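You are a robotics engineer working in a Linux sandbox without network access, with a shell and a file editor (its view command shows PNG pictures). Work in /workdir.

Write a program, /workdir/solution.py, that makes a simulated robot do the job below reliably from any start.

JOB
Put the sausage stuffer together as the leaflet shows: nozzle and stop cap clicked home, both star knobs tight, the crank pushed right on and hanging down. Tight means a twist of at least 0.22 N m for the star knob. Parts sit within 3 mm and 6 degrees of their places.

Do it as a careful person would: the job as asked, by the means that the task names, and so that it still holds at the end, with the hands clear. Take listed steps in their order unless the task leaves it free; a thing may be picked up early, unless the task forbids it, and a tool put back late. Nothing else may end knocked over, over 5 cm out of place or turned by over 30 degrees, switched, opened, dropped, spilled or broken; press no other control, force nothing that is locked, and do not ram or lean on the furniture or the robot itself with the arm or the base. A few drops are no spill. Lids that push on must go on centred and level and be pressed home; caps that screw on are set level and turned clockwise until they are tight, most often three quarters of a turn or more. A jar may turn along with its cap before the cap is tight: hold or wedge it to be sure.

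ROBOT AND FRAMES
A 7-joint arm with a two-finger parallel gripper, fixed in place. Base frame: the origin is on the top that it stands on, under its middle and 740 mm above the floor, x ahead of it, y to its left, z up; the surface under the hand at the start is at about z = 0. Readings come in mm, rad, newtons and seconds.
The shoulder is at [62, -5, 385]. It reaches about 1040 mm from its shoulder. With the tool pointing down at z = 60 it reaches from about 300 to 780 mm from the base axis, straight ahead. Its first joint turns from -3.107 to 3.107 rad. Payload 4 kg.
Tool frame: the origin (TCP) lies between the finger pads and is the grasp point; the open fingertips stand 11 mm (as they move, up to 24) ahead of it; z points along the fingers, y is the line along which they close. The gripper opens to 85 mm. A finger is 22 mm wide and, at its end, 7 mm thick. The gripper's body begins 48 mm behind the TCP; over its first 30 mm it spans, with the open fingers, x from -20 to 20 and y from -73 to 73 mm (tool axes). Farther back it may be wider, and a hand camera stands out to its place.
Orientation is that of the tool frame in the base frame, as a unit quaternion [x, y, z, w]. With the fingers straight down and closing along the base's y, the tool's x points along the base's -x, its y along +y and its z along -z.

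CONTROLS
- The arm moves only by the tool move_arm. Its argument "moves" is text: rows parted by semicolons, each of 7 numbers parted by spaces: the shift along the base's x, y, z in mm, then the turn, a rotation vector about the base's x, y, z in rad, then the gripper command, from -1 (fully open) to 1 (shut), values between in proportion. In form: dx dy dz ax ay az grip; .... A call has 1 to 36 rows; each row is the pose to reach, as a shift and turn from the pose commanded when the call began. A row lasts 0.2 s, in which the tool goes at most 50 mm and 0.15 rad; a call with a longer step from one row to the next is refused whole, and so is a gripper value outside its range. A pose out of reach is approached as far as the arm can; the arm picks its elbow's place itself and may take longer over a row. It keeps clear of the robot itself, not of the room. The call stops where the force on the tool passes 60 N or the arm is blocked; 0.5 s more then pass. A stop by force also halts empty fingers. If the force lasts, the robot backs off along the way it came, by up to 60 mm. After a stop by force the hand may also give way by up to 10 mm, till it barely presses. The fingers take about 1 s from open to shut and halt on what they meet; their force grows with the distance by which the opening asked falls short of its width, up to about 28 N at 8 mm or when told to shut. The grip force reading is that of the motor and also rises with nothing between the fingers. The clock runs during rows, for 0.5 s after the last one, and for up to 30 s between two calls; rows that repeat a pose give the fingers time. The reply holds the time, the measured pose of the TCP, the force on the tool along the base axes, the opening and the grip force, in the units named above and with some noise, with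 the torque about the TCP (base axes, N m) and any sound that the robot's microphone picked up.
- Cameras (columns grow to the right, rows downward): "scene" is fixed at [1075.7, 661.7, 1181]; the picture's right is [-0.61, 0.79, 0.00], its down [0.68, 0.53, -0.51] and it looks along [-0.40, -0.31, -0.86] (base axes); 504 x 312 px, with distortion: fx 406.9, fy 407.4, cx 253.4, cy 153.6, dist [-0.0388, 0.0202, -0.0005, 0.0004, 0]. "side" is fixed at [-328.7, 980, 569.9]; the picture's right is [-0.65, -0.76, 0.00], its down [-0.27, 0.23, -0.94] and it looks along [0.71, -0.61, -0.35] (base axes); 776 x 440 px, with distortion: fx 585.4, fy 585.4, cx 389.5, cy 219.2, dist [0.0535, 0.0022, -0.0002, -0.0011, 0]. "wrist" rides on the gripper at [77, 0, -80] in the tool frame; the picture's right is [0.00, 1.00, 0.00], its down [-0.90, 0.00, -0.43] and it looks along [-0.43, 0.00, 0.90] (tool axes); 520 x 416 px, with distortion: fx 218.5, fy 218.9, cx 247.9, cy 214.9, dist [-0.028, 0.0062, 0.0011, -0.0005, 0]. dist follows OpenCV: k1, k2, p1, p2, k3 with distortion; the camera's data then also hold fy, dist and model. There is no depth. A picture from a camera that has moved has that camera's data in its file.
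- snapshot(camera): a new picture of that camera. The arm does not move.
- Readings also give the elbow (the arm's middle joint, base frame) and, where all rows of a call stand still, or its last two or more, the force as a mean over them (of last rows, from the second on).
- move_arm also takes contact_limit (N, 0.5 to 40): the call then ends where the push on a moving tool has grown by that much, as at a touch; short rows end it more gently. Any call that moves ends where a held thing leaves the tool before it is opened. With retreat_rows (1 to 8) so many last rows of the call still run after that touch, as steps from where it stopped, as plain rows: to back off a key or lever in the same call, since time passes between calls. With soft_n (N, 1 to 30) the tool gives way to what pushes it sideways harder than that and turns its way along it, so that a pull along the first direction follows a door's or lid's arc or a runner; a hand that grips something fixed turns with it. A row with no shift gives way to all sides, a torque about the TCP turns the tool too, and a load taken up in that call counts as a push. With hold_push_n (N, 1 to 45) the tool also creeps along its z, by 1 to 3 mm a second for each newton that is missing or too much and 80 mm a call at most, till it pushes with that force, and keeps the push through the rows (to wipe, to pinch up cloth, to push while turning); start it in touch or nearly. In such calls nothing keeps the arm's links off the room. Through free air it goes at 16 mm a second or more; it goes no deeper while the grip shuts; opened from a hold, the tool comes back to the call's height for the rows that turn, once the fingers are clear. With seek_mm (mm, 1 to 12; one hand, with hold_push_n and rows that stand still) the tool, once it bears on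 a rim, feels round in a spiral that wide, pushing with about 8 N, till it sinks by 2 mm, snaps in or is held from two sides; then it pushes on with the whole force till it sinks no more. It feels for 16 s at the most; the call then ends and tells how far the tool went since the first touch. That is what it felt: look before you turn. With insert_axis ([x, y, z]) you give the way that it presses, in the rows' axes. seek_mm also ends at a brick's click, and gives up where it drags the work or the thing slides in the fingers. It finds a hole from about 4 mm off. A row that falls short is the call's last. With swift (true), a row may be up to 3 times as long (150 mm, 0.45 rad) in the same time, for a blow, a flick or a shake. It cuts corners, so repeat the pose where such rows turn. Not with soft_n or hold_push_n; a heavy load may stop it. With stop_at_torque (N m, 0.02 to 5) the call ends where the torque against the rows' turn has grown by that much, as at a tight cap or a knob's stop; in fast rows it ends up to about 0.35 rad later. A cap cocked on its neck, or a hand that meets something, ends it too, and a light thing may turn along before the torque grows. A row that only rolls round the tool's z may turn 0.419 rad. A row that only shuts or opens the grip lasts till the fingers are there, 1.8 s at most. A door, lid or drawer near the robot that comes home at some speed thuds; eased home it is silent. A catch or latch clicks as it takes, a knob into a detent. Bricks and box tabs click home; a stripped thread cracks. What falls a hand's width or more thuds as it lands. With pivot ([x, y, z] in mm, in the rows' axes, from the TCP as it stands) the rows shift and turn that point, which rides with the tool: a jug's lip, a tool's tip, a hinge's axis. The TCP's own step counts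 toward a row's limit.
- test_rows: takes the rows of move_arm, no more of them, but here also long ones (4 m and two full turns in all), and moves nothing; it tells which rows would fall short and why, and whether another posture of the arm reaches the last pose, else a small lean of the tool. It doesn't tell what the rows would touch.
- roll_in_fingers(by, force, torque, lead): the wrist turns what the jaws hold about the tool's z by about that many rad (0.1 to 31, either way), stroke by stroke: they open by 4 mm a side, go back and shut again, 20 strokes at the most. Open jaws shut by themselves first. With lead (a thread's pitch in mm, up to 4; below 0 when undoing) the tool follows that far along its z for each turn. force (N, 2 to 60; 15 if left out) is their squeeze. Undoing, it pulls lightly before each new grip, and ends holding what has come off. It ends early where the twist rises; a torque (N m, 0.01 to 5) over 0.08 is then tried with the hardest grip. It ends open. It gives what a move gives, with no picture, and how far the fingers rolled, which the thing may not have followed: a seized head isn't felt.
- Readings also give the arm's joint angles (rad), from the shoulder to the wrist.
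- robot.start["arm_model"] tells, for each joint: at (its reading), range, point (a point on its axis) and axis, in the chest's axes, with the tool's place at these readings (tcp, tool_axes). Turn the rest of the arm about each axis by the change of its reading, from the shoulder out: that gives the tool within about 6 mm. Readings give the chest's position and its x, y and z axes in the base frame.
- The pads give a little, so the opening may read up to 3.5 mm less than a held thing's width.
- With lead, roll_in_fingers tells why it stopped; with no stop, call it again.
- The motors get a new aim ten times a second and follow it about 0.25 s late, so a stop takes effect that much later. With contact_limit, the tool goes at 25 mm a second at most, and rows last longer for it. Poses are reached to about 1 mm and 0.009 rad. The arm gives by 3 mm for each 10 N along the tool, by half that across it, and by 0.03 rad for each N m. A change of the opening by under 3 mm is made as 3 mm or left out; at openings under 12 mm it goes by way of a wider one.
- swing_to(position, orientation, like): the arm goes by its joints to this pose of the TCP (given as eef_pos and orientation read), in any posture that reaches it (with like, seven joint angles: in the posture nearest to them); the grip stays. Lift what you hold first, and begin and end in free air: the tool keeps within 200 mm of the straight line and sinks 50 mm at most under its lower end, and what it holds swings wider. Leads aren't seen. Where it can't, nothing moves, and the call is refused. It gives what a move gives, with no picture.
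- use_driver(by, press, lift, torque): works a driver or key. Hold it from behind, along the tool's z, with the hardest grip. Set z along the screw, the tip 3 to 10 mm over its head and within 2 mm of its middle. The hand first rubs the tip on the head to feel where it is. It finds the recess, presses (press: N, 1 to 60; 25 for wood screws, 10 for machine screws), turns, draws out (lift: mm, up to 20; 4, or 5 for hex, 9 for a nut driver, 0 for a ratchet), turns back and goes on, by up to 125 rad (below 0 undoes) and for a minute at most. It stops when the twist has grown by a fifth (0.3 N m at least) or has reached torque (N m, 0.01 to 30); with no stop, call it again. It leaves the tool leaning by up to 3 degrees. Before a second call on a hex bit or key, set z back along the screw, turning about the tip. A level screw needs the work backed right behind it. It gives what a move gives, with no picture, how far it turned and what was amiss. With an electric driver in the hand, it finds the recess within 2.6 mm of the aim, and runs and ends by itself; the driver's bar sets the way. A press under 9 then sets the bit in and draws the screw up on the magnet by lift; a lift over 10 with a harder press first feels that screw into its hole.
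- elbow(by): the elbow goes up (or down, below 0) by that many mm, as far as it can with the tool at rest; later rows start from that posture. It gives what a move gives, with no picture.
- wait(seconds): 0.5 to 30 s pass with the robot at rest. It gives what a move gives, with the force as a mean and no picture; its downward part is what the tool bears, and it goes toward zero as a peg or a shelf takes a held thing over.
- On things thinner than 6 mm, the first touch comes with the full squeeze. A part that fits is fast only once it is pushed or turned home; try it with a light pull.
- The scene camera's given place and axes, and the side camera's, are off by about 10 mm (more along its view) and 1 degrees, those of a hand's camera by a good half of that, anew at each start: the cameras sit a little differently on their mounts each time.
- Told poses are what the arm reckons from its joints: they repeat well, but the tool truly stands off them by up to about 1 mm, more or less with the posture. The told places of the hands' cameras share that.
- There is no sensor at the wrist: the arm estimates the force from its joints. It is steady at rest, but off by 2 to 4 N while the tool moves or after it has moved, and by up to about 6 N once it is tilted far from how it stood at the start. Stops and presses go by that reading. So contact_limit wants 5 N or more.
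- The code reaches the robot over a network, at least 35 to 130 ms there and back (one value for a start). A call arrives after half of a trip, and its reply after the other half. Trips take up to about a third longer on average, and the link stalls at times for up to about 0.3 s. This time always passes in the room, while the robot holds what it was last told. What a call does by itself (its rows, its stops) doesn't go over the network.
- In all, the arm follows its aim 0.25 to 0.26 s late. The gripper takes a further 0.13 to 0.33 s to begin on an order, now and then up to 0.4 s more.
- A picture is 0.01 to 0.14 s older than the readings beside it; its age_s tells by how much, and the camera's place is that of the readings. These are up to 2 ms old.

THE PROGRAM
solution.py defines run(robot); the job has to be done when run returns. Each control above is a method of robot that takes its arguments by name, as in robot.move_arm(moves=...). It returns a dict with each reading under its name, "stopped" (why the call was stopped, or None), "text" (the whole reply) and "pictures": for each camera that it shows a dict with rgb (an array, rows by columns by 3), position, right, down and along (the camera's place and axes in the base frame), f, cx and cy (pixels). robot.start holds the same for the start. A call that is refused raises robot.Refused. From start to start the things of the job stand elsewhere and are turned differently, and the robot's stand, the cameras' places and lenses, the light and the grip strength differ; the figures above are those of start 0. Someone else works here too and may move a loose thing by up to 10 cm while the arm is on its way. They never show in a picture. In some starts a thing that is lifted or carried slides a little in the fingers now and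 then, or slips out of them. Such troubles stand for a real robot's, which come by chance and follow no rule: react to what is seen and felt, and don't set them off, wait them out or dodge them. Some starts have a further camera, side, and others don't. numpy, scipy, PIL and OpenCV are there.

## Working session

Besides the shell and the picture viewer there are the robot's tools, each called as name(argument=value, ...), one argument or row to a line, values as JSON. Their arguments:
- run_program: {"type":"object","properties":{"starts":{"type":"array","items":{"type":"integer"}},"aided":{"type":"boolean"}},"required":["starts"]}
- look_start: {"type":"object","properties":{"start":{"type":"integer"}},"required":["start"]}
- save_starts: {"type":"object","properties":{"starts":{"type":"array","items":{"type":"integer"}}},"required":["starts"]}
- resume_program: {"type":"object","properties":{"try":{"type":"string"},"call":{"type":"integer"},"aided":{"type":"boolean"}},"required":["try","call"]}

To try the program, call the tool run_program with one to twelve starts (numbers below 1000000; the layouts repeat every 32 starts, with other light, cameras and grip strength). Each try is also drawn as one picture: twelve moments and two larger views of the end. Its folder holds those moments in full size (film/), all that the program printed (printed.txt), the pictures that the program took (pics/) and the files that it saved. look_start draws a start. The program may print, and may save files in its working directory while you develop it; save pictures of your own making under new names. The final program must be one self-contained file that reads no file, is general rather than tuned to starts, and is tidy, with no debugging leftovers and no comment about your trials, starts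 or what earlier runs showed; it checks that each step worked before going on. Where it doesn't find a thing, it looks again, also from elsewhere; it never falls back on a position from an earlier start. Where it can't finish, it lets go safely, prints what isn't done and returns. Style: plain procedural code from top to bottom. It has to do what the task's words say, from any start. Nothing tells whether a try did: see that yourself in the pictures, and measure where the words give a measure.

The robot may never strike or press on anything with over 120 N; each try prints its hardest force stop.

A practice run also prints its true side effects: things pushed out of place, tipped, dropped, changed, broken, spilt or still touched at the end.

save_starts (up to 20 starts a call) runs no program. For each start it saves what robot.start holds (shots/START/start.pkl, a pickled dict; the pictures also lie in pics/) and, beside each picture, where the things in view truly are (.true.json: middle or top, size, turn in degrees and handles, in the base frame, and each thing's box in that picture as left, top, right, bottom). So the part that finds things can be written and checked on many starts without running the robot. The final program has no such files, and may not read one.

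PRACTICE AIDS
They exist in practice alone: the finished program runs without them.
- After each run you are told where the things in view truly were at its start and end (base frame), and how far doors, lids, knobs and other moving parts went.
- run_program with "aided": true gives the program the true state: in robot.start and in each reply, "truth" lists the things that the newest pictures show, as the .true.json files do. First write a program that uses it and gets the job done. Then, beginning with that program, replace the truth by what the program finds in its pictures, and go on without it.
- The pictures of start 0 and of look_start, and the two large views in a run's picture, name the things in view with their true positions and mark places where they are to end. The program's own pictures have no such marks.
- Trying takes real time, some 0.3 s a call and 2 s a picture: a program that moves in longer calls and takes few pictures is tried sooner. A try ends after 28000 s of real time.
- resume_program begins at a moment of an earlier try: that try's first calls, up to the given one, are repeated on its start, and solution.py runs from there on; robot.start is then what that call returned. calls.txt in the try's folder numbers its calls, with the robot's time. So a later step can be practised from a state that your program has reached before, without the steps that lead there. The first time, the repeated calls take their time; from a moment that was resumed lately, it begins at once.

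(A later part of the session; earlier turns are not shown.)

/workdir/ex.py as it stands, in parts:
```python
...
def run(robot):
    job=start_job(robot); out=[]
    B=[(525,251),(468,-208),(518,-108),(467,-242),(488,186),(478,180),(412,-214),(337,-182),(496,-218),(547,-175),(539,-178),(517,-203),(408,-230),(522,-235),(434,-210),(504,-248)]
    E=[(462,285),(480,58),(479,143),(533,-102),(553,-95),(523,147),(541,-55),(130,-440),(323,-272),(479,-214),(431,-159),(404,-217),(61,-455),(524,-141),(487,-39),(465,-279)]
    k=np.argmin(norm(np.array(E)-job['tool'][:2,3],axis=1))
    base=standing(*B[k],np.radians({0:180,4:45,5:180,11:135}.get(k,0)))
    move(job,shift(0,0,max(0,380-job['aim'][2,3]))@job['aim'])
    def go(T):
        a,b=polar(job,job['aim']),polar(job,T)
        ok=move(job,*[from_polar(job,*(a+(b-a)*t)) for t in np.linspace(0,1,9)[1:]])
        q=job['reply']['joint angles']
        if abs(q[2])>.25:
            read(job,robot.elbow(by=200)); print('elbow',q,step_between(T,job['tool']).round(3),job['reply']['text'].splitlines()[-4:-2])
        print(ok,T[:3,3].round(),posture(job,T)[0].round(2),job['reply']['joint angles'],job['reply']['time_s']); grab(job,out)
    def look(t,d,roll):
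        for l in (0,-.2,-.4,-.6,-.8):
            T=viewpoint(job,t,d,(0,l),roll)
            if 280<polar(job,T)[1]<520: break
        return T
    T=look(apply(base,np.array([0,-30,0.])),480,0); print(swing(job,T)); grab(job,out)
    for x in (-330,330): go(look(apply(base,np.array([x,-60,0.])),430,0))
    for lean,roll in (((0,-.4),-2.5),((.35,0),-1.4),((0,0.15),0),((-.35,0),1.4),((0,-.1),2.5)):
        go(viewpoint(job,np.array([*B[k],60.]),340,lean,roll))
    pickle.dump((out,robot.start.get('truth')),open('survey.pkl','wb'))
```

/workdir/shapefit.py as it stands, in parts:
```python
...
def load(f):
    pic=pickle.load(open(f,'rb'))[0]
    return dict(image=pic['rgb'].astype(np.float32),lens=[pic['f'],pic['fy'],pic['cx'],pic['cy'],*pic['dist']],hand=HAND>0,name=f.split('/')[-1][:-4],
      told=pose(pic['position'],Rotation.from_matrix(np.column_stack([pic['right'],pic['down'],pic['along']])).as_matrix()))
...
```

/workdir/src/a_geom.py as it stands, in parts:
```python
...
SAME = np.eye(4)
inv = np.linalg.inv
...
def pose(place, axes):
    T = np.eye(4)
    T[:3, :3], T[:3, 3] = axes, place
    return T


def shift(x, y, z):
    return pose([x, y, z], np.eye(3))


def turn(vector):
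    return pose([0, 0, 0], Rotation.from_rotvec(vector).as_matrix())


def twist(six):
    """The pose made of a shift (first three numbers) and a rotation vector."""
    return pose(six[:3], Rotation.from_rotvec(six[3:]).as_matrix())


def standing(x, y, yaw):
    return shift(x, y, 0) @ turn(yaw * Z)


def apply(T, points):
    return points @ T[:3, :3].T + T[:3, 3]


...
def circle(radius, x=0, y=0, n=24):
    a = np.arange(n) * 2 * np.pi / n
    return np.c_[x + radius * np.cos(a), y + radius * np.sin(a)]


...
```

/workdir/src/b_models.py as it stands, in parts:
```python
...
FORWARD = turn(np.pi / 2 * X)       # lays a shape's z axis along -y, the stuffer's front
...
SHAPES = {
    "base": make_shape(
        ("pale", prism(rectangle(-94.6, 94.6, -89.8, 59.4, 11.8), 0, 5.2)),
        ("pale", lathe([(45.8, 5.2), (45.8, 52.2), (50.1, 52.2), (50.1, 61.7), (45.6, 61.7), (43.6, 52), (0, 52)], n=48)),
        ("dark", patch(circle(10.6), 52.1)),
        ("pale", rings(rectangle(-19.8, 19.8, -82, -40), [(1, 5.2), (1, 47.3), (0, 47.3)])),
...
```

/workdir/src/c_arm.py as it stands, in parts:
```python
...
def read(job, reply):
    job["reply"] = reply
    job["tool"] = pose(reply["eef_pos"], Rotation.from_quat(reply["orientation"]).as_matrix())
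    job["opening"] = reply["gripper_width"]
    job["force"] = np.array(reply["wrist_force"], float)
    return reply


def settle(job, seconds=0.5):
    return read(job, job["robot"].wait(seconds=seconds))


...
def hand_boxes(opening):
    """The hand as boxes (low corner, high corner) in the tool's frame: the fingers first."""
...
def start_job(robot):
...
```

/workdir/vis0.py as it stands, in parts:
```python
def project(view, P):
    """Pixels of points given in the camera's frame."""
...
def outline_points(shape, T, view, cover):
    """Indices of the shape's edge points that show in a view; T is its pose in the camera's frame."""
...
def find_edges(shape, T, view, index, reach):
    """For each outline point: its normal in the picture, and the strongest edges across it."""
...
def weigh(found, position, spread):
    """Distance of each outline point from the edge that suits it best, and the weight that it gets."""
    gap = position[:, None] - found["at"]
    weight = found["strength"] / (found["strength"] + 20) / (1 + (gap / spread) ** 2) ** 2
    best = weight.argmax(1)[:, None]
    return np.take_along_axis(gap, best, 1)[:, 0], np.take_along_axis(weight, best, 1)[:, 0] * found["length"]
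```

run_program(
  starts=[0,11],
  aided=true,
)

```text
start 0: the program ran to its end; ended at 50 s after 28 calls; force stops 0; side effects: none; picture: runs/008_start0/film.png
truly, at the start (base frame, mm): locking pin middle [836.0, 199.0, 8.0], turned 61.0 degrees; stuffer barrel middle [616.0, 103.0, 50.0], turned -4.0 degrees; stuffer piston middle [707.0, 231.0, 89.0], turned 49.0 degrees; gearbox bridge middle [378.0, 113.0, 22.0], turned -2.0 degrees; stuffer crank middle [233.0, 163.0, 29.0], turned 116.0 degrees; stuffer nozzle middle [369.0, 378.0, 26.0], turned -76.0 degrees; star knob middle [341.0, 214.0, 15.0], turned -101.0 degrees; star knob middle [354.0, 287.0, 15.0], turned 116.0 degrees; round stop cap middle [808.0, 268.0, 14.0], turned -2.0 degrees; nozzle rest middle [373.0, 379.0, 13.0], turned -167.0 degrees; pin block middle [700.0, 370.0, 20.0], turned 180.0 degrees
truly, at the end (base frame, mm): locking pin middle [836.0, 199.0, 8.0], turned 61.0 degrees; stuffer barrel middle [616.0, 103.0, 50.0], turned -4.0 degrees; stuffer piston middle [707.0, 231.0, 89.0], turned 49.0 degrees; gearbox bridge middle [378.0, 113.0, 22.0], turned -2.0 degrees; stuffer crank middle [233.0, 163.0, 29.0], turned 116.0 degrees; stuffer nozzle middle [369.0, 378.0, 26.0], turned -76.0 degrees; star knob middle [341.0, 214.0, 15.0], turned -101.0 degrees; star knob middle [354.0, 287.0, 15.0], turned 116.0 degrees; round stop cap middle [808.0, 268.0, 14.0], turned -2.0 degrees; nozzle rest middle [373.0, 379.0, 13.0], turned -167.0 degrees; pin block middle [700.0, 370.0, 20.0], turned 180.0 degrees; leaflet middle [556.0, -83.0, 133.0], turned 176.0 degrees
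True
True [665. 237. 265.] [ 0.37  0.6   0.    1.89 -0.   -0.15  0.  ] [0.358, 0.6, -0.017, 1.895, -0.035, -0.154, 0.04] 12.7
True [214. 355. 331.] [ 1.16  0.27  0.    1.8   0.    1.07 -0.  ] [1.011, 0.274, -0.192, 1.796, 0.065, 1.075, -0.063] 17.8
elbow [0.878, 0.213, 0.51, 2.217, -0.41, 0.363, -2.044] [-0.549 -0.127 -0.41   0.002 -0.001  0.002] ['elbow: [122.9, 67.2, 795.0]', 'out of reach, approached as far as the arm can: row 1']
True [433. 186. 279.] [ 0.45  0.2   0.    2.2  -0.05  0.34 -2.41] [0.878, 0.213, 0.511, 2.217, -0.41, 0.365, -2.046] 27.5
True [578. 161. 283.] [ 0.12  0.74  0.    1.23 -0.34  1.32 -0.91] [0.195, 0.738, 0.159, 1.237, -0.44, 1.349, -0.836] 32.6
True [576. 279. 299.] [0.49 0.87 0.   0.86 0.   1.56 0.  ] [0.482, 0.873, -0.028, 0.86, 0.021, 1.557, -0.007] 37.6
True [479. 345. 283.] [0.87 0.74 0.   1.23 0.34 1.32 0.91] [0.768, 0.75, -0.201, 1.225, 0.466, 1.356, 0.831] 42.6
elbow [0.103, 0.531, -0.641, 1.623, 0.387, 1.009, 2.135] [-0.374  0.193 -0.226  0.    -0.002 -0.002] ['elbow: [258.0, 29.1, 755.0]', 'out of reach, approached as far as the arm can: row 1']
True [482. 243. 302.] [0.52 0.45 0.   1.64 0.   0.96 2.47] [0.178, 0.503, -0.517, 1.627, 0.307, 0.988, 2.204] 48.7

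start 11: the program ran to its end; ended at 50 s after 29 calls; force stops 0; side effects: none; picture: runs/008_start11/film.png
truly, at the start (base frame, mm): locking pin middle [789.0, -307.0, 8.0], turned -37.0 degrees; stuffer barrel middle [545.0, -374.0, 50.0], turned -117.0 degrees; stuffer piston middle [687.0, -305.0, 89.0], turned 131.0 degrees; gearbox bridge middle [207.0, -73.0, 22.0], turned 140.0 degrees; stuffer crank middle [317.0, 186.0, 29.0], turned 129.0 degrees; stuffer nozzle middle [458.0, 27.0, 26.0], turned -169.0 degrees; star knob middle [369.0, -103.0, 15.0], turned 104.0 degrees; star knob middle [313.0, -50.0, 15.0], turned 32.0 degrees; round stop cap middle [583.0, -95.0, 14.0], turned -36.0 degrees; leaflet middle [405.0, -485.0, 133.0], turned 135.0 degrees
truly, at the end (base frame, mm): locking pin middle [789.0, -307.0, 8.0], turned -37.0 degrees; stuffer barrel middle [545.0, -374.0, 50.0], turned -117.0 degrees; stuffer piston middle [687.0, -305.0, 89.0], turned 131.0 degrees; gearbox bridge middle [207.0, -73.0, 22.0], turned 140.0 degrees; stuffer crank middle [317.0, 186.0, 29.0], turned 129.0 degrees; stuffer nozzle middle [458.0, 27.0, 26.0], turned -169.0 degrees; star knob middle [369.0, -103.0, 15.0], turned 104.0 degrees; star knob middle [313.0, -50.0, 15.0], turned 32.0 degrees; round stop cap middle [583.0, -95.0, 14.0], turned -36.0 degrees; nozzle rest middle [459.0, 24.0, 13.0], turned 101.0 degrees; leaflet middle [405.0, -485.0, 133.0], turned 135.0 degrees; pin block middle [757.0, -233.0, 20.0], turned 135.0 degrees
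True
True [ 663. -324.  301.] [-0.49  0.62  0.    1.52  0.    0.4  -0.  ] [-0.478, 0.623, 0.028, 1.52, -0.044, 0.4, 0.04] 12.5
True [372.  85. 331.] [ 0.27  0.13  0.    1.98  0.    1.03 -0.  ] [0.065, 0.138, -0.223, 1.974, 0.035, 1.035, -0.037] 17.6
elbow [-0.126, 0.145, 0.393, 2.29, -0.286, 0.33, -2.161] [ 0.069  0.108  0.19   0.001 -0.003  0.004] ['elbow: [121.9, -14.2, 801.1]', 'out of reach, approached as far as the arm can: row 1']
True [ 410. -170.  279.] [-0.47  0.15  0.    2.28 -0.06  0.32 -2.4 ] [-0.124, 0.145, 0.394, 2.29, -0.284, 0.328, -2.161] 27.2
True [ 478. -300.  283.] [-0.81  0.68  0.    1.35 -0.34  1.27 -0.88] [-0.784, 0.675, 0.056, 1.354, -0.37, 1.274, -0.85] 32.1
True [ 570. -227.  299.] [-0.42  0.79  0.    1.02  0.    1.48 -0.  ] [-0.478, 0.799, -0.131, 1.014, 0.089, 1.485, -0.054] 37.0
elbow [-0.216, 0.709, -0.353, 1.344, 0.553, 1.339, 0.719] [ 0.004 -0.165 -0.034 -0.002 -0.002  0.   ] ['elbow: [323.9, -39.1, 710.9]', 'out of reach, approached as far as the arm can: row 1']
True [ 563. -109.  283.] [-0.02  0.68  0.    1.35  0.34  1.27  0.88] [-0.127, 0.688, -0.183, 1.347, 0.45, 1.3, 0.794] 43.1
elbow [-0.815, 0.459, -0.606, 1.719, 0.333, 0.958, 2.173] [-0.1   -0.304 -0.126 -0.     0.002 -0.   ] ['elbow: [188.9, -111.8, 769.1]', 'out of reach, approached as far as the arm can: row 1']
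True [ 484. -174.  302.] [-0.39  0.39  0.    1.73  0.    0.92  2.47] [-0.682, 0.424, -0.41, 1.721, 0.218, 0.937, 2.274] 49.2
```

```bash
cd /workdir; sed -i -e "/if abs(q\[2\])>.25:/d" -e "/robot.elbow/d" -e "s/        print(ok,T.*grab(job,out)/        (ok or print('not ok')); grab(job,out)/" -e "s/print(swing(job,T)); /swing(job,T) or print('no swing'); /" ex.py; cat src/a_geom.py src/b_models.py src/c_arm.py ex.py > solution.py; tail -16 ex.py
```

```text
    move(job,shift(0,0,max(0,380-job['aim'][2,3]))@job['aim'])
    def go(T):
        a,b=polar(job,job['aim']),polar(job,T)
        ok=move(job,*[from_polar(job,*(a+(b-a)*t)) for t in np.linspace(0,1,9)[1:]])
        q=job['reply']['joint angles']
        (ok or print('not ok')); grab(job,out)
    def look(t,d,roll):
        for l in (0,-.2,-.4,-.6,-.8):
            T=viewpoint(job,t,d,(0,l),roll)
            if 280<polar(job,T)[1]<520: break
        return T
    T=look(apply(base,np.array([0,-30,0.])),480,0); swing(job,T) or print('no swing'); grab(job,out)
    for x in (-330,330): go(look(apply(base,np.array([x,-60,0.])),430,0))
    for lean,roll in (((0,-.4),-2.5),((.35,0),-1.4),((0,0.15),0),((-.35,0),1.4),((0,-.1),2.5)):
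        go(viewpoint(job,np.array([*B[k],60.]),340,lean,roll))
    pickle.dump((out,robot.start.get('truth')),open('survey.pkl','wb'))
```

run_program(
  starts=[1,2,3,4,5,6,7,8,9,10,13,15],
  aided=true,
)

```text
start 1: the program ran to its end; ended at 46 s after 25 calls; force stops 0; side effects: none; picture: runs/009_start1/film.png
truly, at the start (base frame, mm): locking pin middle [435.0, -335.0, 8.0], turned -93.0 degrees; stuffer barrel middle [307.0, -145.0, 50.0], turned 120.0 degrees; stuffer piston middle [145.0, -368.0, 89.0], turned 35.0 degrees; gearbox bridge middle [651.0, -134.0, 22.0], turned -102.0 degrees; stuffer crank middle [783.0, -167.0, 29.0], turned -166.0 degrees; stuffer nozzle middle [797.0, -306.0, 26.0], turned 70.0 degrees; star knob middle [550.0, -398.0, 15.0], turned 126.0 degrees; star knob middle [643.0, -367.0, 15.0], turned -87.0 degrees; round stop cap middle [388.0, -403.0, 14.0], turned 169.0 degrees; leaflet middle [379.0, 81.0, 133.0], turned 0.0 degrees
truly, at the end (base frame, mm): locking pin middle [435.0, -335.0, 8.0], turned -93.0 degrees; stuffer barrel middle [307.0, -145.0, 50.0], turned 120.0 degrees; stuffer piston middle [145.0, -368.0, 89.0], turned 35.0 degrees; gearbox bridge middle [651.0, -134.0, 22.0], turned -102.0 degrees; stuffer crank middle [783.0, -167.0, 29.0], turned -166.0 degrees; stuffer nozzle middle [797.0, -306.0, 26.0], turned 70.0 degrees; star knob middle [550.0, -398.0, 15.0], turned 126.0 degrees; star knob middle [643.0, -367.0, 15.0], turned -87.0 degrees; round stop cap middle [388.0, -403.0, 14.0], turned 169.0 degrees; leaflet middle [379.0, 81.0, 133.0], turned 0.0 degrees; pin block middle [300.0, -370.0, 20.0], turned 0.0 degrees

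start 2: the program ran to its end; ended at 50 s after 26 calls; force stops 0; side effects: none; picture: runs/009_start2/film.png
truly, at the start (base frame, mm): locking pin middle [164.0, -205.0, 8.0], turned 16.0 degrees; stuffer barrel middle [323.0, -51.0, 50.0], turned 137.0 degrees; stuffer piston middle [609.0, -282.0, 89.0], turned 124.0 degrees; gearbox bridge middle [731.0, -51.0, 22.0], turned -6.0 degrees; stuffer crank middle [874.0, 50.0, 29.0], turned 118.0 degrees; stuffer nozzle middle [758.0, -293.0, 26.0], turned 99.0 degrees; star knob middle [711.0, -170.0, 15.0], turned -4.0 degrees; star knob middle [776.0, -173.0, 15.0], turned 52.0 degrees; round stop cap middle [236.0, -292.0, 14.0], turned 29.0 degrees; leaflet middle [566.0, 163.0, 133.0], turned -5.0 degrees
truly, at the end (base frame, mm): locking pin middle [164.0, -205.0, 8.0], turned 16.0 degrees; stuffer barrel middle [323.0, -51.0, 50.0], turned 137.0 degrees; stuffer piston middle [609.0, -282.0, 89.0], turned 124.0 degrees; gearbox bridge middle [731.0, -51.0, 22.0], turned -6.0 degrees; stuffer crank middle [874.0, 50.0, 29.0], turned 118.0 degrees; stuffer nozzle middle [758.0, -293.0, 26.0], turned 99.0 degrees; star knob middle [711.0, -170.0, 15.0], turned -4.0 degrees; star knob middle [776.0, -173.0, 15.0], turned 52.0 degrees; round stop cap middle [236.0, -292.0, 14.0], turned 29.0 degrees; leaflet middle [566.0, 163.0, 133.0], turned -5.0 degrees; pin block middle [350.0, -270.0, 20.0], turned 0.0 degrees
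not ok

start 3: the program ran to its end; ended at 48 s after 25 calls; force stops 0; side effects: none; picture: runs/009_start3/film.png
truly, at the start (base frame, mm): locking pin middle [205.0, -220.0, 8.0], turned 35.0 degrees; stuffer barrel middle [118.0, -359.0, 50.0], turned 24.0 degrees; stuffer piston middle [371.0, -120.0, 89.0], turned -140.0 degrees; gearbox bridge middle [566.0, -117.0, 22.0], turned -17.0 degrees; stuffer crank middle [797.0, -317.0, 29.0], turned -170.0 degrees; stuffer nozzle middle [660.0, -305.0, 26.0], turned 98.0 degrees; star knob middle [596.0, -226.0, 15.0], turned 136.0 degrees; star knob middle [788.0, -133.0, 15.0], turned 17.0 degrees; round stop cap middle [317.0, -293.0, 14.0], turned -147.0 degrees; leaflet middle [548.0, 89.0, 133.0], turned 8.0 degrees; nozzle rest middle [657.0, -305.0, 13.0], turned 8.0 degrees
truly, at the end (base frame, mm): locking pin middle [205.0, -220.0, 8.0], turned 35.0 degrees; stuffer barrel middle [118.0, -359.0, 50.0], turned 24.0 degrees; stuffer piston middle [371.0, -120.0, 89.0], turned -140.0 degrees; gearbox bridge middle [566.0, -117.0, 22.0], turned -17.0 degrees; stuffer crank middle [797.0, -317.0, 29.0], turned -170.0 degrees; stuffer nozzle middle [660.0, -305.0, 26.0], turned 98.0 degrees; star knob middle [596.0, -226.0, 15.0], turned 136.0 degrees; star knob middle [788.0, -133.0, 15.0], turned 17.0 degrees; round stop cap middle [317.0, -293.0, 14.0], turned -147.0 degrees; pin block middle [300.0, -370.0, 20.0], turned 0.0 degrees; nozzle rest middle [657.0, -305.0, 13.0], turned 8.0 degrees; leaflet middle [548.0, 89.0, 133.0], turned 8.0 degrees

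start 4: the program ran to its end; ended at 48 s after 25 calls; force stops 0; side effects: none; picture: runs/009_start4/film.png
truly, at the start (base frame, mm): locking pin middle [315.0, -71.0, 8.0], turned -145.0 degrees; stuffer barrel middle [484.0, 316.0, 50.0], turned -138.0 degrees; stuffer piston middle [340.0, -196.0, 89.0], turned 88.0 degrees; gearbox bridge middle [636.0, 382.0, 22.0], turned 35.0 degrees; stuffer crank middle [759.0, 481.0, 29.0], turned 39.0 degrees; stuffer nozzle middle [730.0, 159.0, 26.0], turned 142.0 degrees; star knob middle [624.0, 209.0, 15.0], turned -143.0 degrees; star knob middle [712.0, 295.0, 15.0], turned -75.0 degrees; round stop cap middle [392.0, 27.0, 14.0], turned -71.0 degrees; pin block middle [474.0, -49.0, 20.0], turned 45.0 degrees
truly, at the end (base frame, mm): locking pin middle [315.0, -71.0, 8.0], turned -145.0 degrees; stuffer barrel middle [484.0, 316.0, 50.0], turned -138.0 degrees; stuffer piston middle [340.0, -196.0, 89.0], turned 88.0 degrees; gearbox bridge middle [636.0, 382.0, 22.0], turned 35.0 degrees; stuffer crank middle [759.0, 481.0, 29.0], turned 39.0 degrees; stuffer nozzle middle [730.0, 159.0, 26.0], turned 142.0 degrees; star knob middle [624.0, 209.0, 15.0], turned -143.0 degrees; star knob middle [712.0, 295.0, 15.0], turned -75.0 degrees; round stop cap middle [392.0, 27.0, 14.0], turned -71.0 degrees; leaflet middle [246.0, 385.0, 133.0], turned 50.0 degrees; pin block middle [474.0, -49.0, 20.0], turned 45.0 degrees; nozzle rest middle [728.0, 156.0, 13.0], turned 51.0 degrees

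start 5: the program ran to its end; ended at 48 s after 26 calls; force stops 0; side effects: none; picture: runs/009_start5/film.png
truly, at the start (base frame, mm): locking pin middle [592.0, 148.0, 9.0], turned -59.0 degrees; stuffer barrel middle [613.0, 48.0, 50.0], turned -76.0 degrees; stuffer piston middle [872.0, 262.0, 89.0], turned 20.0 degrees; gearbox bridge middle [507.0, 352.0, 22.0], turned 134.0 degrees; stuffer crank middle [39.0, 265.0, 29.0], turned 150.0 degrees; stuffer nozzle middle [292.0, 327.0, 26.0], turned -68.0 degrees; star knob middle [341.0, 127.0, 15.0], turned 99.0 degrees; star knob middle [258.0, 126.0, 15.0], turned -14.0 degrees; round stop cap middle [717.0, 320.0, 14.0], turned -85.0 degrees; leaflet middle [442.0, -143.0, 133.0], turned -179.0 degrees; pin block middle [650.0, 320.0, 20.0], turned 180.0 degrees
truly, at the end (base frame, mm): locking pin middle [592.0, 148.0, 9.0], turned -59.0 degrees; stuffer barrel middle [613.0, 48.0, 50.0], turned -76.0 degrees; stuffer piston middle [872.0, 262.0, 89.0], turned 20.0 degrees; gearbox bridge middle [507.0, 352.0, 22.0], turned 134.0 degrees; stuffer crank middle [39.0, 265.0, 29.0], turned 150.0 degrees; stuffer nozzle middle [292.0, 327.0, 26.0], turned -68.0 degrees; star knob middle [341.0, 127.0, 15.0], turned 99.0 degrees; star knob middle [258.0, 126.0, 15.0], turned -14.0 degrees; round stop cap middle [717.0, 320.0, 14.0], turned -85.0 degrees; nozzle rest middle [295.0, 328.0, 13.0], turned -158.0 degrees; leaflet middle [442.0, -143.0, 133.0], turned -179.0 degrees; pin block middle [650.0, 320.0, 20.0], turned 180.0 degrees

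start 6: the program ran to its end; ended at 50 s after 25 calls; force stops 0; side effects: none; picture: runs/009_start6/film.png
truly, at the start (base frame, mm): locking pin middle [399.0, -62.0, 8.0], turned -43.0 degrees; stuffer barrel middle [234.0, -91.0, 50.0], turned -86.0 degrees; stuffer piston middle [252.0, -219.0, 89.0], turned 109.0 degrees; gearbox bridge middle [784.0, -28.0, 22.0], turned 114.0 degrees; stuffer crank middle [846.0, -199.0, 29.0], turned -61.0 degrees; stuffer nozzle middle [710.0, -348.0, 26.0], turned 67.0 degrees; star knob middle [563.0, -145.0, 15.0], turned 31.0 degrees; star knob middle [608.0, -235.0, 15.0], turned -94.0 degrees; round stop cap middle [162.0, -287.0, 14.0], turned 22.0 degrees; leaflet middle [374.0, 141.0, 133.0], turned 0.0 degrees
truly, at the end (base frame, mm): locking pin middle [399.0, -62.0, 8.0], turned -43.0 degrees; stuffer barrel middle [234.0, -91.0, 50.0], turned -86.0 degrees; stuffer piston middle [252.0, -219.0, 89.0], turned 109.0 degrees; gearbox bridge middle [784.0, -28.0, 22.0], turned 114.0 degrees; stuffer crank middle [846.0, -199.0, 29.0], turned -61.0 degrees; stuffer nozzle middle [710.0, -348.0, 26.0], turned 67.0 degrees; star knob middle [563.0, -145.0, 15.0], turned 31.0 degrees; star knob middle [608.0, -235.0, 15.0], turned -94.0 degrees; round stop cap middle [162.0, -287.0, 14.0], turned 22.0 degrees; pin block middle [250.0, -320.0, 20.0], turned 0.0 degrees; leaflet middle [374.0, 141.0, 133.0], turned 0.0 degrees

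start 7: the program ran to its end; ended at 46 s after 25 calls; force stops 0; side effects: none; picture: runs/009_start7/film.png
truly, at the start (base frame, mm): locking pin middle [36.0, -322.0, 8.0], turned -173.0 degrees; stuffer barrel middle [342.0, -116.0, 50.0], turned -171.0 degrees; stuffer piston middle [213.0, -235.0, 89.0], turned -90.0 degrees; gearbox bridge middle [536.0, -103.0, 22.0], turned 66.0 degrees; stuffer crank middle [790.0, -123.0, 29.0], turned -47.0 degrees; stuffer nozzle middle [541.0, -415.0, 26.0], turned 77.0 degrees; star knob middle [526.0, -308.0, 15.0], turned -116.0 degrees; star knob middle [722.0, -293.0, 15.0], turned -150.0 degrees; round stop cap middle [315.0, -456.0, 14.0], turned -161.0 degrees; pin block middle [200.0, -370.0, 20.0], turned 0.0 degrees
truly, at the end (base frame, mm): locking pin middle [36.0, -322.0, 8.0], turned -173.0 degrees; stuffer barrel middle [342.0, -116.0, 50.0], turned -171.0 degrees; stuffer piston middle [213.0, -235.0, 89.0], turned -90.0 degrees; gearbox bridge middle [536.0, -103.0, 22.0], turned 66.0 degrees; stuffer crank middle [790.0, -123.0, 29.0], turned -47.0 degrees; stuffer nozzle middle [541.0, -415.0, 26.0], turned 77.0 degrees; star knob middle [526.0, -308.0, 15.0], turned -116.0 degrees; star knob middle [722.0, -293.0, 15.0], turned -150.0 degrees; round stop cap middle [315.0, -456.0, 14.0], turned -161.0 degrees; leaflet middle [352.0, 110.0, 133.0], turned 1.0 degrees; pin block middle [200.0, -370.0, 20.0], turned 0.0 degrees
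not ok

start 8: the program ran to its end; ended at 47 s after 25 calls; force stops 0; side effects: none; picture: runs/009_start8/film.png
truly, at the start (base frame, mm): locking pin middle [598.0, -342.0, 8.0], turned 37.0 degrees; stuffer barrel middle [470.0, -378.0, 50.0], turned -142.0 degrees; stuffer piston middle [239.0, -247.0, 89.0], turned 173.0 degrees; gearbox bridge middle [852.0, -79.0, 22.0], turned 148.0 degrees; stuffer crank middle [867.0, -286.0, 29.0], turned 130.0 degrees; stuffer nozzle middle [680.0, -421.0, 26.0], turned 83.0 degrees; star knob middle [674.0, -331.0, 15.0], turned 157.0 degrees; star knob middle [665.0, -189.0, 15.0], turned 11.0 degrees; round stop cap middle [344.0, -291.0, 14.0], turned 170.0 degrees; pin block middle [350.0, -370.0, 20.0], turned 0.0 degrees
truly, at the end (base frame, mm): locking pin middle [598.0, -342.0, 8.0], turned 37.0 degrees; stuffer barrel middle [470.0, -378.0, 50.0], turned -142.0 degrees; stuffer piston middle [239.0, -247.0, 89.0], turned 173.0 degrees; gearbox bridge middle [852.0, -79.0, 22.0], turned 148.0 degrees; stuffer crank middle [867.0, -286.0, 29.0], turned 130.0 degrees; stuffer nozzle middle [680.0, -421.0, 26.0], turned 83.0 degrees; star knob middle [674.0, -331.0, 15.0], turned 157.0 degrees; star knob middle [665.0, -189.0, 15.0], turned 11.0 degrees; round stop cap middle [344.0, -291.0, 14.0], turned 170.0 degrees; leaflet middle [512.0, 67.0, 133.0], turned 12.0 degrees; pin block middle [350.0, -370.0, 20.0], turned 0.0 degrees; nozzle rest middle [677.0, -420.0, 13.0], turned -7.0 degrees

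start 9: the program ran to its end; ended at 46 s after 25 calls; force stops 0; side effects: none; picture: runs/009_start9/film.png
truly, at the start (base frame, mm): locking pin middle [513.0, -343.0, 8.0], turned 115.0 degrees; stuffer barrel middle [310.0, -182.0, 50.0], turned -27.0 degrees; stuffer piston middle [87.0, -240.0, 89.0], turned 0.0 degrees; gearbox bridge middle [549.0, -72.0, 22.0], turned 6.0 degrees; stuffer crank middle [896.0, -254.0, 29.0], turned 84.0 degrees; stuffer nozzle middle [672.0, -350.0, 26.0], turned 102.0 degrees; star knob middle [753.0, -60.0, 15.0], turned 180.0 degrees; star knob middle [873.0, -192.0, 15.0], turned 168.0 degrees; round stop cap middle [210.0, -258.0, 14.0], turned -106.0 degrees; pin block middle [350.0, -320.0, 20.0], turned 0.0 degrees; nozzle rest middle [669.0, -350.0, 13.0], turned 11.0 degrees; leaflet middle [433.0, 126.0, 133.0], turned -4.0 degrees
truly, at the end (base frame, mm): locking pin middle [513.0, -343.0, 8.0], turned 115.0 degrees; stuffer barrel middle [310.0, -182.0, 50.0], turned -27.0 degrees; stuffer piston middle [87.0, -240.0, 89.0], turned 0.0 degrees; gearbox bridge middle [549.0, -72.0, 22.0], turned 6.0 degrees; stuffer crank middle [896.0, -254.0, 29.0], turned 84.0 degrees; stuffer nozzle middle [672.0, -350.0, 26.0], turned 102.0 degrees; star knob middle [753.0, -60.0, 15.0], turned 180.0 degrees; star knob middle [873.0, -192.0, 15.0], turned 168.0 degrees; round stop cap middle [210.0, -258.0, 14.0], turned -106.0 degrees; leaflet middle [433.0, 126.0, 133.0], turned -4.0 degrees; pin block middle [350.0, -320.0, 20.0], turned 0.0 degrees; nozzle rest middle [669.0, -350.0, 13.0], turned 11.0 degrees

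start 10: the program ran to its end; ended at 46 s after 25 calls; force stops 0; side effects: none; picture: runs/009_start10/film.png
truly, at the start (base frame, mm): locking pin middle [554.0, -325.0, 8.0], turned 131.0 degrees; stuffer barrel middle [325.0, -160.0, 50.0], turned 84.0 degrees; stuffer piston middle [112.0, -260.0, 89.0], turned -47.0 degrees; gearbox bridge middle [850.0, 70.0, 22.0], turned -162.0 degrees; stuffer crank middle [802.0, -131.0, 29.0], turned -23.0 degrees; stuffer nozzle middle [795.0, -357.0, 26.0], turned 90.0 degrees; star knob middle [653.0, -278.0, 15.0], turned 30.0 degrees; star knob middle [729.0, -207.0, 15.0], turned 129.0 degrees; round stop cap middle [256.0, -336.0, 14.0], turned 158.0 degrees; leaflet middle [421.0, 113.0, 133.0], turned -7.0 degrees; pin block middle [350.0, -320.0, 20.0], turned 0.0 degrees
truly, at the end (base frame, mm): locking pin middle [554.0, -325.0, 8.0], turned 131.0 degrees; stuffer barrel middle [325.0, -160.0, 50.0], turned 84.0 degrees; stuffer piston middle [112.0, -260.0, 89.0], turned -47.0 degrees; gearbox bridge middle [850.0, 70.0, 22.0], turned -162.0 degrees; stuffer crank middle [802.0, -131.0, 29.0], turned -23.0 degrees; stuffer nozzle middle [795.0, -357.0, 26.0], turned 90.0 degrees; star knob middle [653.0, -278.0, 15.0], turned 30.0 degrees; star knob middle [729.0, -207.0, 15.0], turned 129.0 degrees; round stop cap middle [256.0, -336.0, 14.0], turned 158.0 degrees; leaflet middle [421.0, 113.0, 133.0], turned -7.0 degrees; pin block middle [350.0, -320.0, 20.0], turned 0.0 degrees

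start 13: the program ran to its end; ended at 46 s after 25 calls; force stops 0; side effects: none; picture: runs/009_start13/film.png
truly, at the start (base frame, mm): locking pin middle [197.0, -248.0, 8.0], turned -114.0 degrees; stuffer barrel middle [225.0, -351.0, 50.0], turned -62.0 degrees; stuffer piston middle [426.0, -110.0, 89.0], turned 5.0 degrees; gearbox bridge middle [694.0, -132.0, 22.0], turned 59.0 degrees; stuffer crank middle [915.0, -90.0, 29.0], turned -96.0 degrees; stuffer nozzle middle [796.0, -389.0, 26.0], turned 75.0 degrees; star knob middle [638.0, -336.0, 15.0], turned 74.0 degrees; star knob middle [855.0, -240.0, 15.0], turned 77.0 degrees; round stop cap middle [489.0, -378.0, 14.0], turned 156.0 degrees; leaflet middle [428.0, 93.0, 133.0], turned 3.0 degrees; pin block middle [350.0, -370.0, 20.0], turned 0.0 degrees
truly, at the end (base frame, mm): locking pin middle [197.0, -248.0, 8.0], turned -114.0 degrees; stuffer barrel middle [225.0, -351.0, 50.0], turned -62.0 degrees; stuffer piston middle [426.0, -110.0, 89.0], turned 5.0 degrees; gearbox bridge middle [694.0, -132.0, 22.0], turned 59.0 degrees; stuffer crank middle [915.0, -90.0, 29.0], turned -96.0 degrees; stuffer nozzle middle [796.0, -389.0, 26.0], turned 75.0 degrees; star knob middle [638.0, -336.0, 15.0], turned 74.0 degrees; star knob middle [855.0, -240.0, 15.0], turned 77.0 degrees; round stop cap middle [489.0, -378.0, 14.0], turned 156.0 degrees; pin block middle [350.0, -370.0, 20.0], turned 0.0 degrees; leaflet middle [428.0, 93.0, 133.0], turned 3.0 degrees

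start 15: the program ran to its end; ended at 46 s after 25 calls; force stops 0; side effects: none; picture: runs/009_start15/film.png
truly, at the start (base frame, mm): locking pin middle [256.0, -383.0, 8.0], turned -97.0 degrees; stuffer barrel middle [148.0, -307.0, 50.0], turned 58.0 degrees; stuffer piston middle [293.0, -234.0, 89.0], turned -46.0 degrees; gearbox bridge middle [663.0, -97.0, 22.0], turned -180.0 degrees; stuffer crank middle [833.0, -91.0, 29.0], turned 1.0 degrees; stuffer nozzle middle [820.0, -342.0, 26.0], turned 77.0 degrees; star knob middle [678.0, -229.0, 15.0], turned 32.0 degrees; star knob middle [816.0, -254.0, 15.0], turned 21.0 degrees; round stop cap middle [464.0, -353.0, 14.0], turned 5.0 degrees; pin block middle [350.0, -370.0, 20.0], turned 0.0 degrees; leaflet middle [428.0, 83.0, 133.0], turned -2.0 degrees
truly, at the end (base frame, mm): locking pin middle [256.0, -383.0, 8.0], turned -97.0 degrees; stuffer barrel middle [148.0, -307.0, 50.0], turned 58.0 degrees; stuffer piston middle [293.0, -234.0, 89.0], turned -46.0 degrees; gearbox bridge middle [663.0, -97.0, 22.0], turned -180.0 degrees; stuffer crank middle [833.0, -91.0, 29.0], turned 1.0 degrees; stuffer nozzle middle [820.0, -342.0, 26.0], turned 77.0 degrees; star knob middle [678.0, -229.0, 15.0], turned 32.0 degrees; star knob middle [816.0, -254.0, 15.0], turned 21.0 degrees; round stop cap middle [464.0, -353.0, 14.0], turned 5.0 degrees; pin block middle [350.0, -370.0, 20.0], turned 0.0 degrees; leaflet middle [428.0, 83.0, 133.0], turned -2.0 degrees
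```

```bash
cd /workdir
cat > src/d_see.py <<'E'


# ---------------------------------------------------------------------------
# Pictures, and fitting a shape's outline to the edges in them
# ---------------------------------------------------------------------------

def make_view(picture, tool=None, opening=0):
    axes = Rotation.from_matrix(np.column_stack([picture["right"], picture["down"], picture["along"]])).as_matrix()
    view = {"image": picture["rgb"].astype(np.float32), "told": pose(picture["position"], axes), "tool": tool,
            "lens": [picture["f"], picture.get("fy", picture["f"]), picture["cx"], picture["cy"],
                     *picture.get("dist", [0] * 5)], "opening": opening}
    return view


def place_camera(job, view):
    """Give a view its calibrated camera pose and the mask of what the hand hides."""
    hand = np.zeros(view["image"].shape[:2], np.uint8)
    view["camera"] = view["told"]
    if view["tool"] is not None:
        view["camera"] = view["told"] @ job["mount"]
        lattice = np.stack(np.meshgrid(*[np.linspace(0, 1, 5)] * 3), -1).reshape(-1, 3)
        for low, high in hand_boxes(view["opening"])[:11]:
            P = apply(inv(view["camera"]) @ view["tool"], low + lattice * (high - low))
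            cv2.fillConvexPoly(hand, cv2.convexHull(project(view, P[P[:, 2] > 10]).round().astype(np.int32)), 1)
        hand = cv2.dilate(hand, np.ones((5, 5), np.uint8))
    view["hand"] = hand > 0
    return view


def take_picture(job):
    settle(job)
    picture = job["robot"].snapshot(camera="wrist")["pictures"]["wrist"]
    return place_camera(job, make_view(picture, job["tool"], job["opening"]))


E
cat vis0.py >> src/d_see.py; cat >> src/d_see.py <<'E'


def covering(view, others):
    """Triangles, in the camera's frame, of the (shape, pose) pairs that may hide something."""
    return np.concatenate([np.zeros((0, 3, 3))] + [apply(inv(view["camera"]) @ T, shape["triangles"])
                                                   for shape, T in others])


def fit_outline(shape, views, seen_as, leeway, reaches=(5, 3, 2), others=(), start=None):
    """Adjust the numbers x until the shape, at pose seen_as(x, view) before each camera, lies on the edges.

    leeway is how far each number is expected to stray from zero. Returns x and the share of the outline
    that is borne out by edges."""
    leeway = np.array(leeway, float)
    x = np.zeros(len(leeway)) if start is None else np.array(start, float)
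    covers = [covering(view, others) for view in views]
    support = 0
    for reach in reaches:
        terms = []
        for view, cover in zip(views, covers):
            T = seen_as(x, view)
            index = outline_points(shape, T, view, cover)
            if len(index) < 8:
                continue
            found = find_edges(shape, T, view, index, reach)
            at = np.array([np.sum(project(view, apply(seen_as(y, view), shape["points"][index])) * found["across"], 1)
                           for y in (x, *(x + 1e-4 * np.eye(len(x))))])
            terms.append({**found, "position": at[0], "slope": (at[1:] - at[0]).T / 1e-4})
        if not terms:
            return x, 0
        found = {key: np.concatenate([term[key] for term in terms]) for key in terms[0]}
        J, step = found["slope"], np.zeros(len(x))
        for spread in np.geomspace(reach / 1.5, reach / 3.5, 6):
            gap, weight = weigh(found, found["position"] + J @ step, spread)
            step -= np.linalg.solve(J.T @ (J * weight[:, None]) + np.diag(leeway ** -2),
                                    J.T @ (weight * gap) + (x + step) / leeway ** 2)
        x = x + step
        support = weigh(found, found["position"] + J @ step, 1.2)[1].sum() / found["length"].sum()
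    return x, support


def fit_pose(name, T, views, leeway, frame=None, **options):
    """Refine a thing's pose. leeway: expected errors along and about the axes of frame (default: upright at T)."""
    frame = shift(*T[:3, 3]) if frame is None else frame
    local = inv(frame) @ T
    x, support = fit_outline(SHAPES[name], views, lambda x, view: inv(view["camera"]) @ frame @ twist(x) @ local,
                             leeway, **options)
    return frame @ twist(x) @ local, support
E
cat > off.py <<'E'
import pickle,glob,sys,json,os,time
exec(''.join(open(f).read() for f in sorted(glob.glob('src/*.py'))))
NAMES={'locking pin':'pin','stuffer barrel':'barrel','stuffer piston':'piston','gearbox bridge':'bridge','stuffer crank':'crank','stuffer nozzle':'nozzle','star knob':'knob','round stop cap':'cap','nozzle rest':'rest','pin block':'block','leaflet':'leaflet'}
def true_pose(t):
    n=NAMES[t['name']]; T=standing(*t['centre'][:2],np.radians(t['yaw']))
    return n,T@{'bridge':shift(0,27,0),'crank':shift(0,32.4,0),'nozzle':shift(0,34.5,26)@FORWARD,'pin':shift(0,-7.5,7.4)@FORWARD,'leaflet':shift(0,-96,0),'rest':turn(np.pi/2*Z)}.get(n,SAME)
class FakeRobot:
    def __init__(s,start): s.start=start
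def survey(s):
    start=pickle.load(open(f'shots/{s}/start.pkl','rb')); job=start_job(FakeRobot(start))
    out,tr=pickle.load(open(glob.glob(f'runs/00[89]_start{s}/survey.pkl')[0],'rb'))
    T={}
    for L in [tr]+[o[3] for o in out]:
        for t in L or []: T[(t['name'],round(t['centre'][0]),round(t['centre'][1]))]=t
    return job,[place_camera(job,make_view(*o[:3])) for o in out],[true_pose(t) for t in T.values()]
SEEN=[0,1,2,3,4,5,6,7,8,9,10,11,13,15]
def tile(ims,cols):
    ims=list(ims)
    while len(ims)%cols: ims.append(ims[0]*0)
    return np.vstack([np.hstack(ims[i:i+cols]) for i in range(0,len(ims),cols)])
def overlay(view,items,scale=2,crop=None,size=None):
    uvs=[]
    for n,T in items:
        Tc=inv(view['camera'])@T; idx=outline_points(SHAPES[n],Tc,view,np.zeros((0,3,3))); uvs.append(project(view,apply(Tc,SHAPES[n]['points'][idx])))
    h,w=view['image'].shape[:2]; o=np.zeros(2); W,H=int(w*scale),int(h*scale)
    if crop is not None: o=np.array(crop[:2],float); W,H=int(crop[2]*scale),int(crop[3]*scale)
    if size is not None and len(uvs[0]):
        lo,hi=uvs[0].min(0)-12,uvs[0].max(0)+12; scale=size/(hi-lo).max(); o=(lo+hi)/2-size/2/scale; W=H=size
    elif size is not None: W=H=size; scale=size/520
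    im=view['image'][:,:,::-1].copy(); im[view['hand']]+=[0,0,25]
    im=cv2.warpAffine(im,np.array([[scale,0,-o[0]*scale],[0,scale,-o[1]*scale]]),(W,H),flags=cv2.INTER_CUBIC).clip(0,255).astype(np.uint8)
    for k,uv in enumerate(uvs):
        for u in (uv-o)*scale: cv2.circle(im,(int(u[0]*16),int(u[1]*16)),8,[(0,255,0),(0,255,255),(255,0,255)][min(k,2)],-1,cv2.LINE_AA,4)
    return im
E
cat > t1.py <<'E'
exec(open('off.py').read())
P={'pin':[0,0,9],'knob':[0,0,26],'cap':[0,0,18],'bridge':[40,0,8],'piston':[25,0,20],'block':[10,10,40],'nozzle':[0,0,20],'leaflet':[150,140,248]}
np.set_printoptions(precision=2,suppress=True,linewidth=200)
for s in SEEN:
    job,V,TR=survey(s); v=V[0]
    im=cv2.GaussianBlur(v['image'],(0,0),.7)+6
    L=np.stack([np.log(im[...,0]/im[...,1]),np.log(im[...,2]/im[...,1]),np.log(im.max(2))],-1)
    tb=np.median(L[(L[...,1]>.08)&(L[...,0]<-.1)&~v['hand']],0)
    line='%2d table %s'%(s,tb)
    for n,T in sorted(TR,key=lambda a:a[0]):
        if n in('bridge','knob','piston','block','crank') and n not in line:
            p=apply(T,np.array(P.get(n,[0,-65,45.]))); u=project(v,apply(inv(v['camera']),p)).round().astype(int)
            if u.min()<6 or u[0]>513 or u[1]>409: continue
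            W=L[u[1]-5:u[1]+6,u[0]-5:u[0]+6].reshape(-1,3)
            key={'bridge':W[:,0],'knob':-W[:,2],'piston':W[:,2],'block':-W[:,1]+W[:,2],'crank':W[:,0]}[n]
            line+=' %s %s'%(n,np.median(W[np.argsort(-key)[:25]],0)-[0,0,tb[2]])
    print(line)
E
python3 t1.py
```

```text
 0 table [-0.23  0.1   4.95] block [ 0.2  -0.42  0.49] bridge [ 1.08 -0.1  -0.35] crank [ 0.41 -0.42 -0.54] knob [ 0.   -0.03 -1.1 ] piston [-0.01 -0.06  0.52]
 1 table [-0.14  0.1   5.33] block [ 0.03 -0.36  0.23] bridge [ 0.97 -0.06 -0.  ] crank [ 0.49 -0.43 -0.33] knob [ 0.04 -0.01 -0.73] piston [ 0.11 -0.08 -0.29]
 2 table [-0.22  0.13  5.16] block [ 0.21 -0.39  0.34] bridge [ 0.94 -0.06  0.18] knob [-0.    0.   -0.92] piston [-0.  -0.   0.4]
 3 table [-0.24  0.12  5.18] block [ 0.21 -0.42  0.37] bridge [ 1.01 -0.08  0.09] crank [ 0.28 -0.23 -0.17] knob [-0.03  0.   -0.8 ] piston [ 0.02 -0.07  0.31]
 4 table [-0.22  0.11  5.19] block [ 0.15 -0.39  0.34] bridge [ 0.92 -0.08  0.24] knob [ 0.   -0.03 -0.63] piston [ 0.02 -0.06 -0.44]
 5 table [-0.22  0.15  5.01] block [ 0.19 -0.35  0.47] bridge [ 0.73 -0.03  0.32] crank [ 0.04 -0.04 -1.63] knob [ 0.01  0.01 -1.19]
 6 table [-0.21  0.11  5.1 ] block [ 0.25 -0.46  0.34] bridge [ 1.22 -0.12  0.06] knob [-0.06  0.03 -0.87] piston [ 0.04 -0.08  0.37]
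 7 table [-0.17  0.11  5.29] block [ 0.1  -0.32  0.25] bridge [ 1.14 -0.1   0.15] knob [ 0.03  0.   -0.91] piston [-0.   -0.02  0.25]
 8 table [-0.19  0.1   5.19] block [ 0.08 -0.32  0.26] bridge [ 1.13 -0.12  0.06] knob [ 0.04 -0.04 -0.63] piston [-0.05  0.02  0.16]
 9 table [-0.2   0.1   5.14] block [ 0.22 -0.42  0.41] bridge [ 1.06 -0.11  0.02] knob [-0.08  0.06 -1.14] piston [ 0.03 -0.07  0.37]
10 table [-0.19  0.09  4.96] block [ 0.26 -0.46  0.51] bridge [ 1.22 -0.15  0.18] crank [ 0.44 -0.47 -0.37] knob [-0.02 -0.01 -0.71] piston [ 0.05 -0.09  0.53]
11 table [-0.22  0.12  5.2 ] block [ 0.15 -0.39  0.36] bridge [ 1.17 -0.09  0.13] crank [ 0.11 -0.07 -1.34] knob [ 0.01 -0.   -1.08] piston [ 0.   -0.    0.37]
13 table [-0.17  0.1   4.96] block [ 0.26 -0.44  0.46] bridge [ 1.17 -0.12  0.24] crank [ 0.45 -0.44 -0.49] knob [ 0.06 -0.03 -0.73] piston [ 0.07 -0.09  0.42]
15 table [-0.19  0.09  5.  ] block [ 0.18 -0.4   0.43] bridge [ 0.99 -0.12  0.16] crank [ 0.45 -0.5  -0.25] knob [ 0.02 -0.05 -0.92] piston [ 0.03 -0.07  0.42]
```

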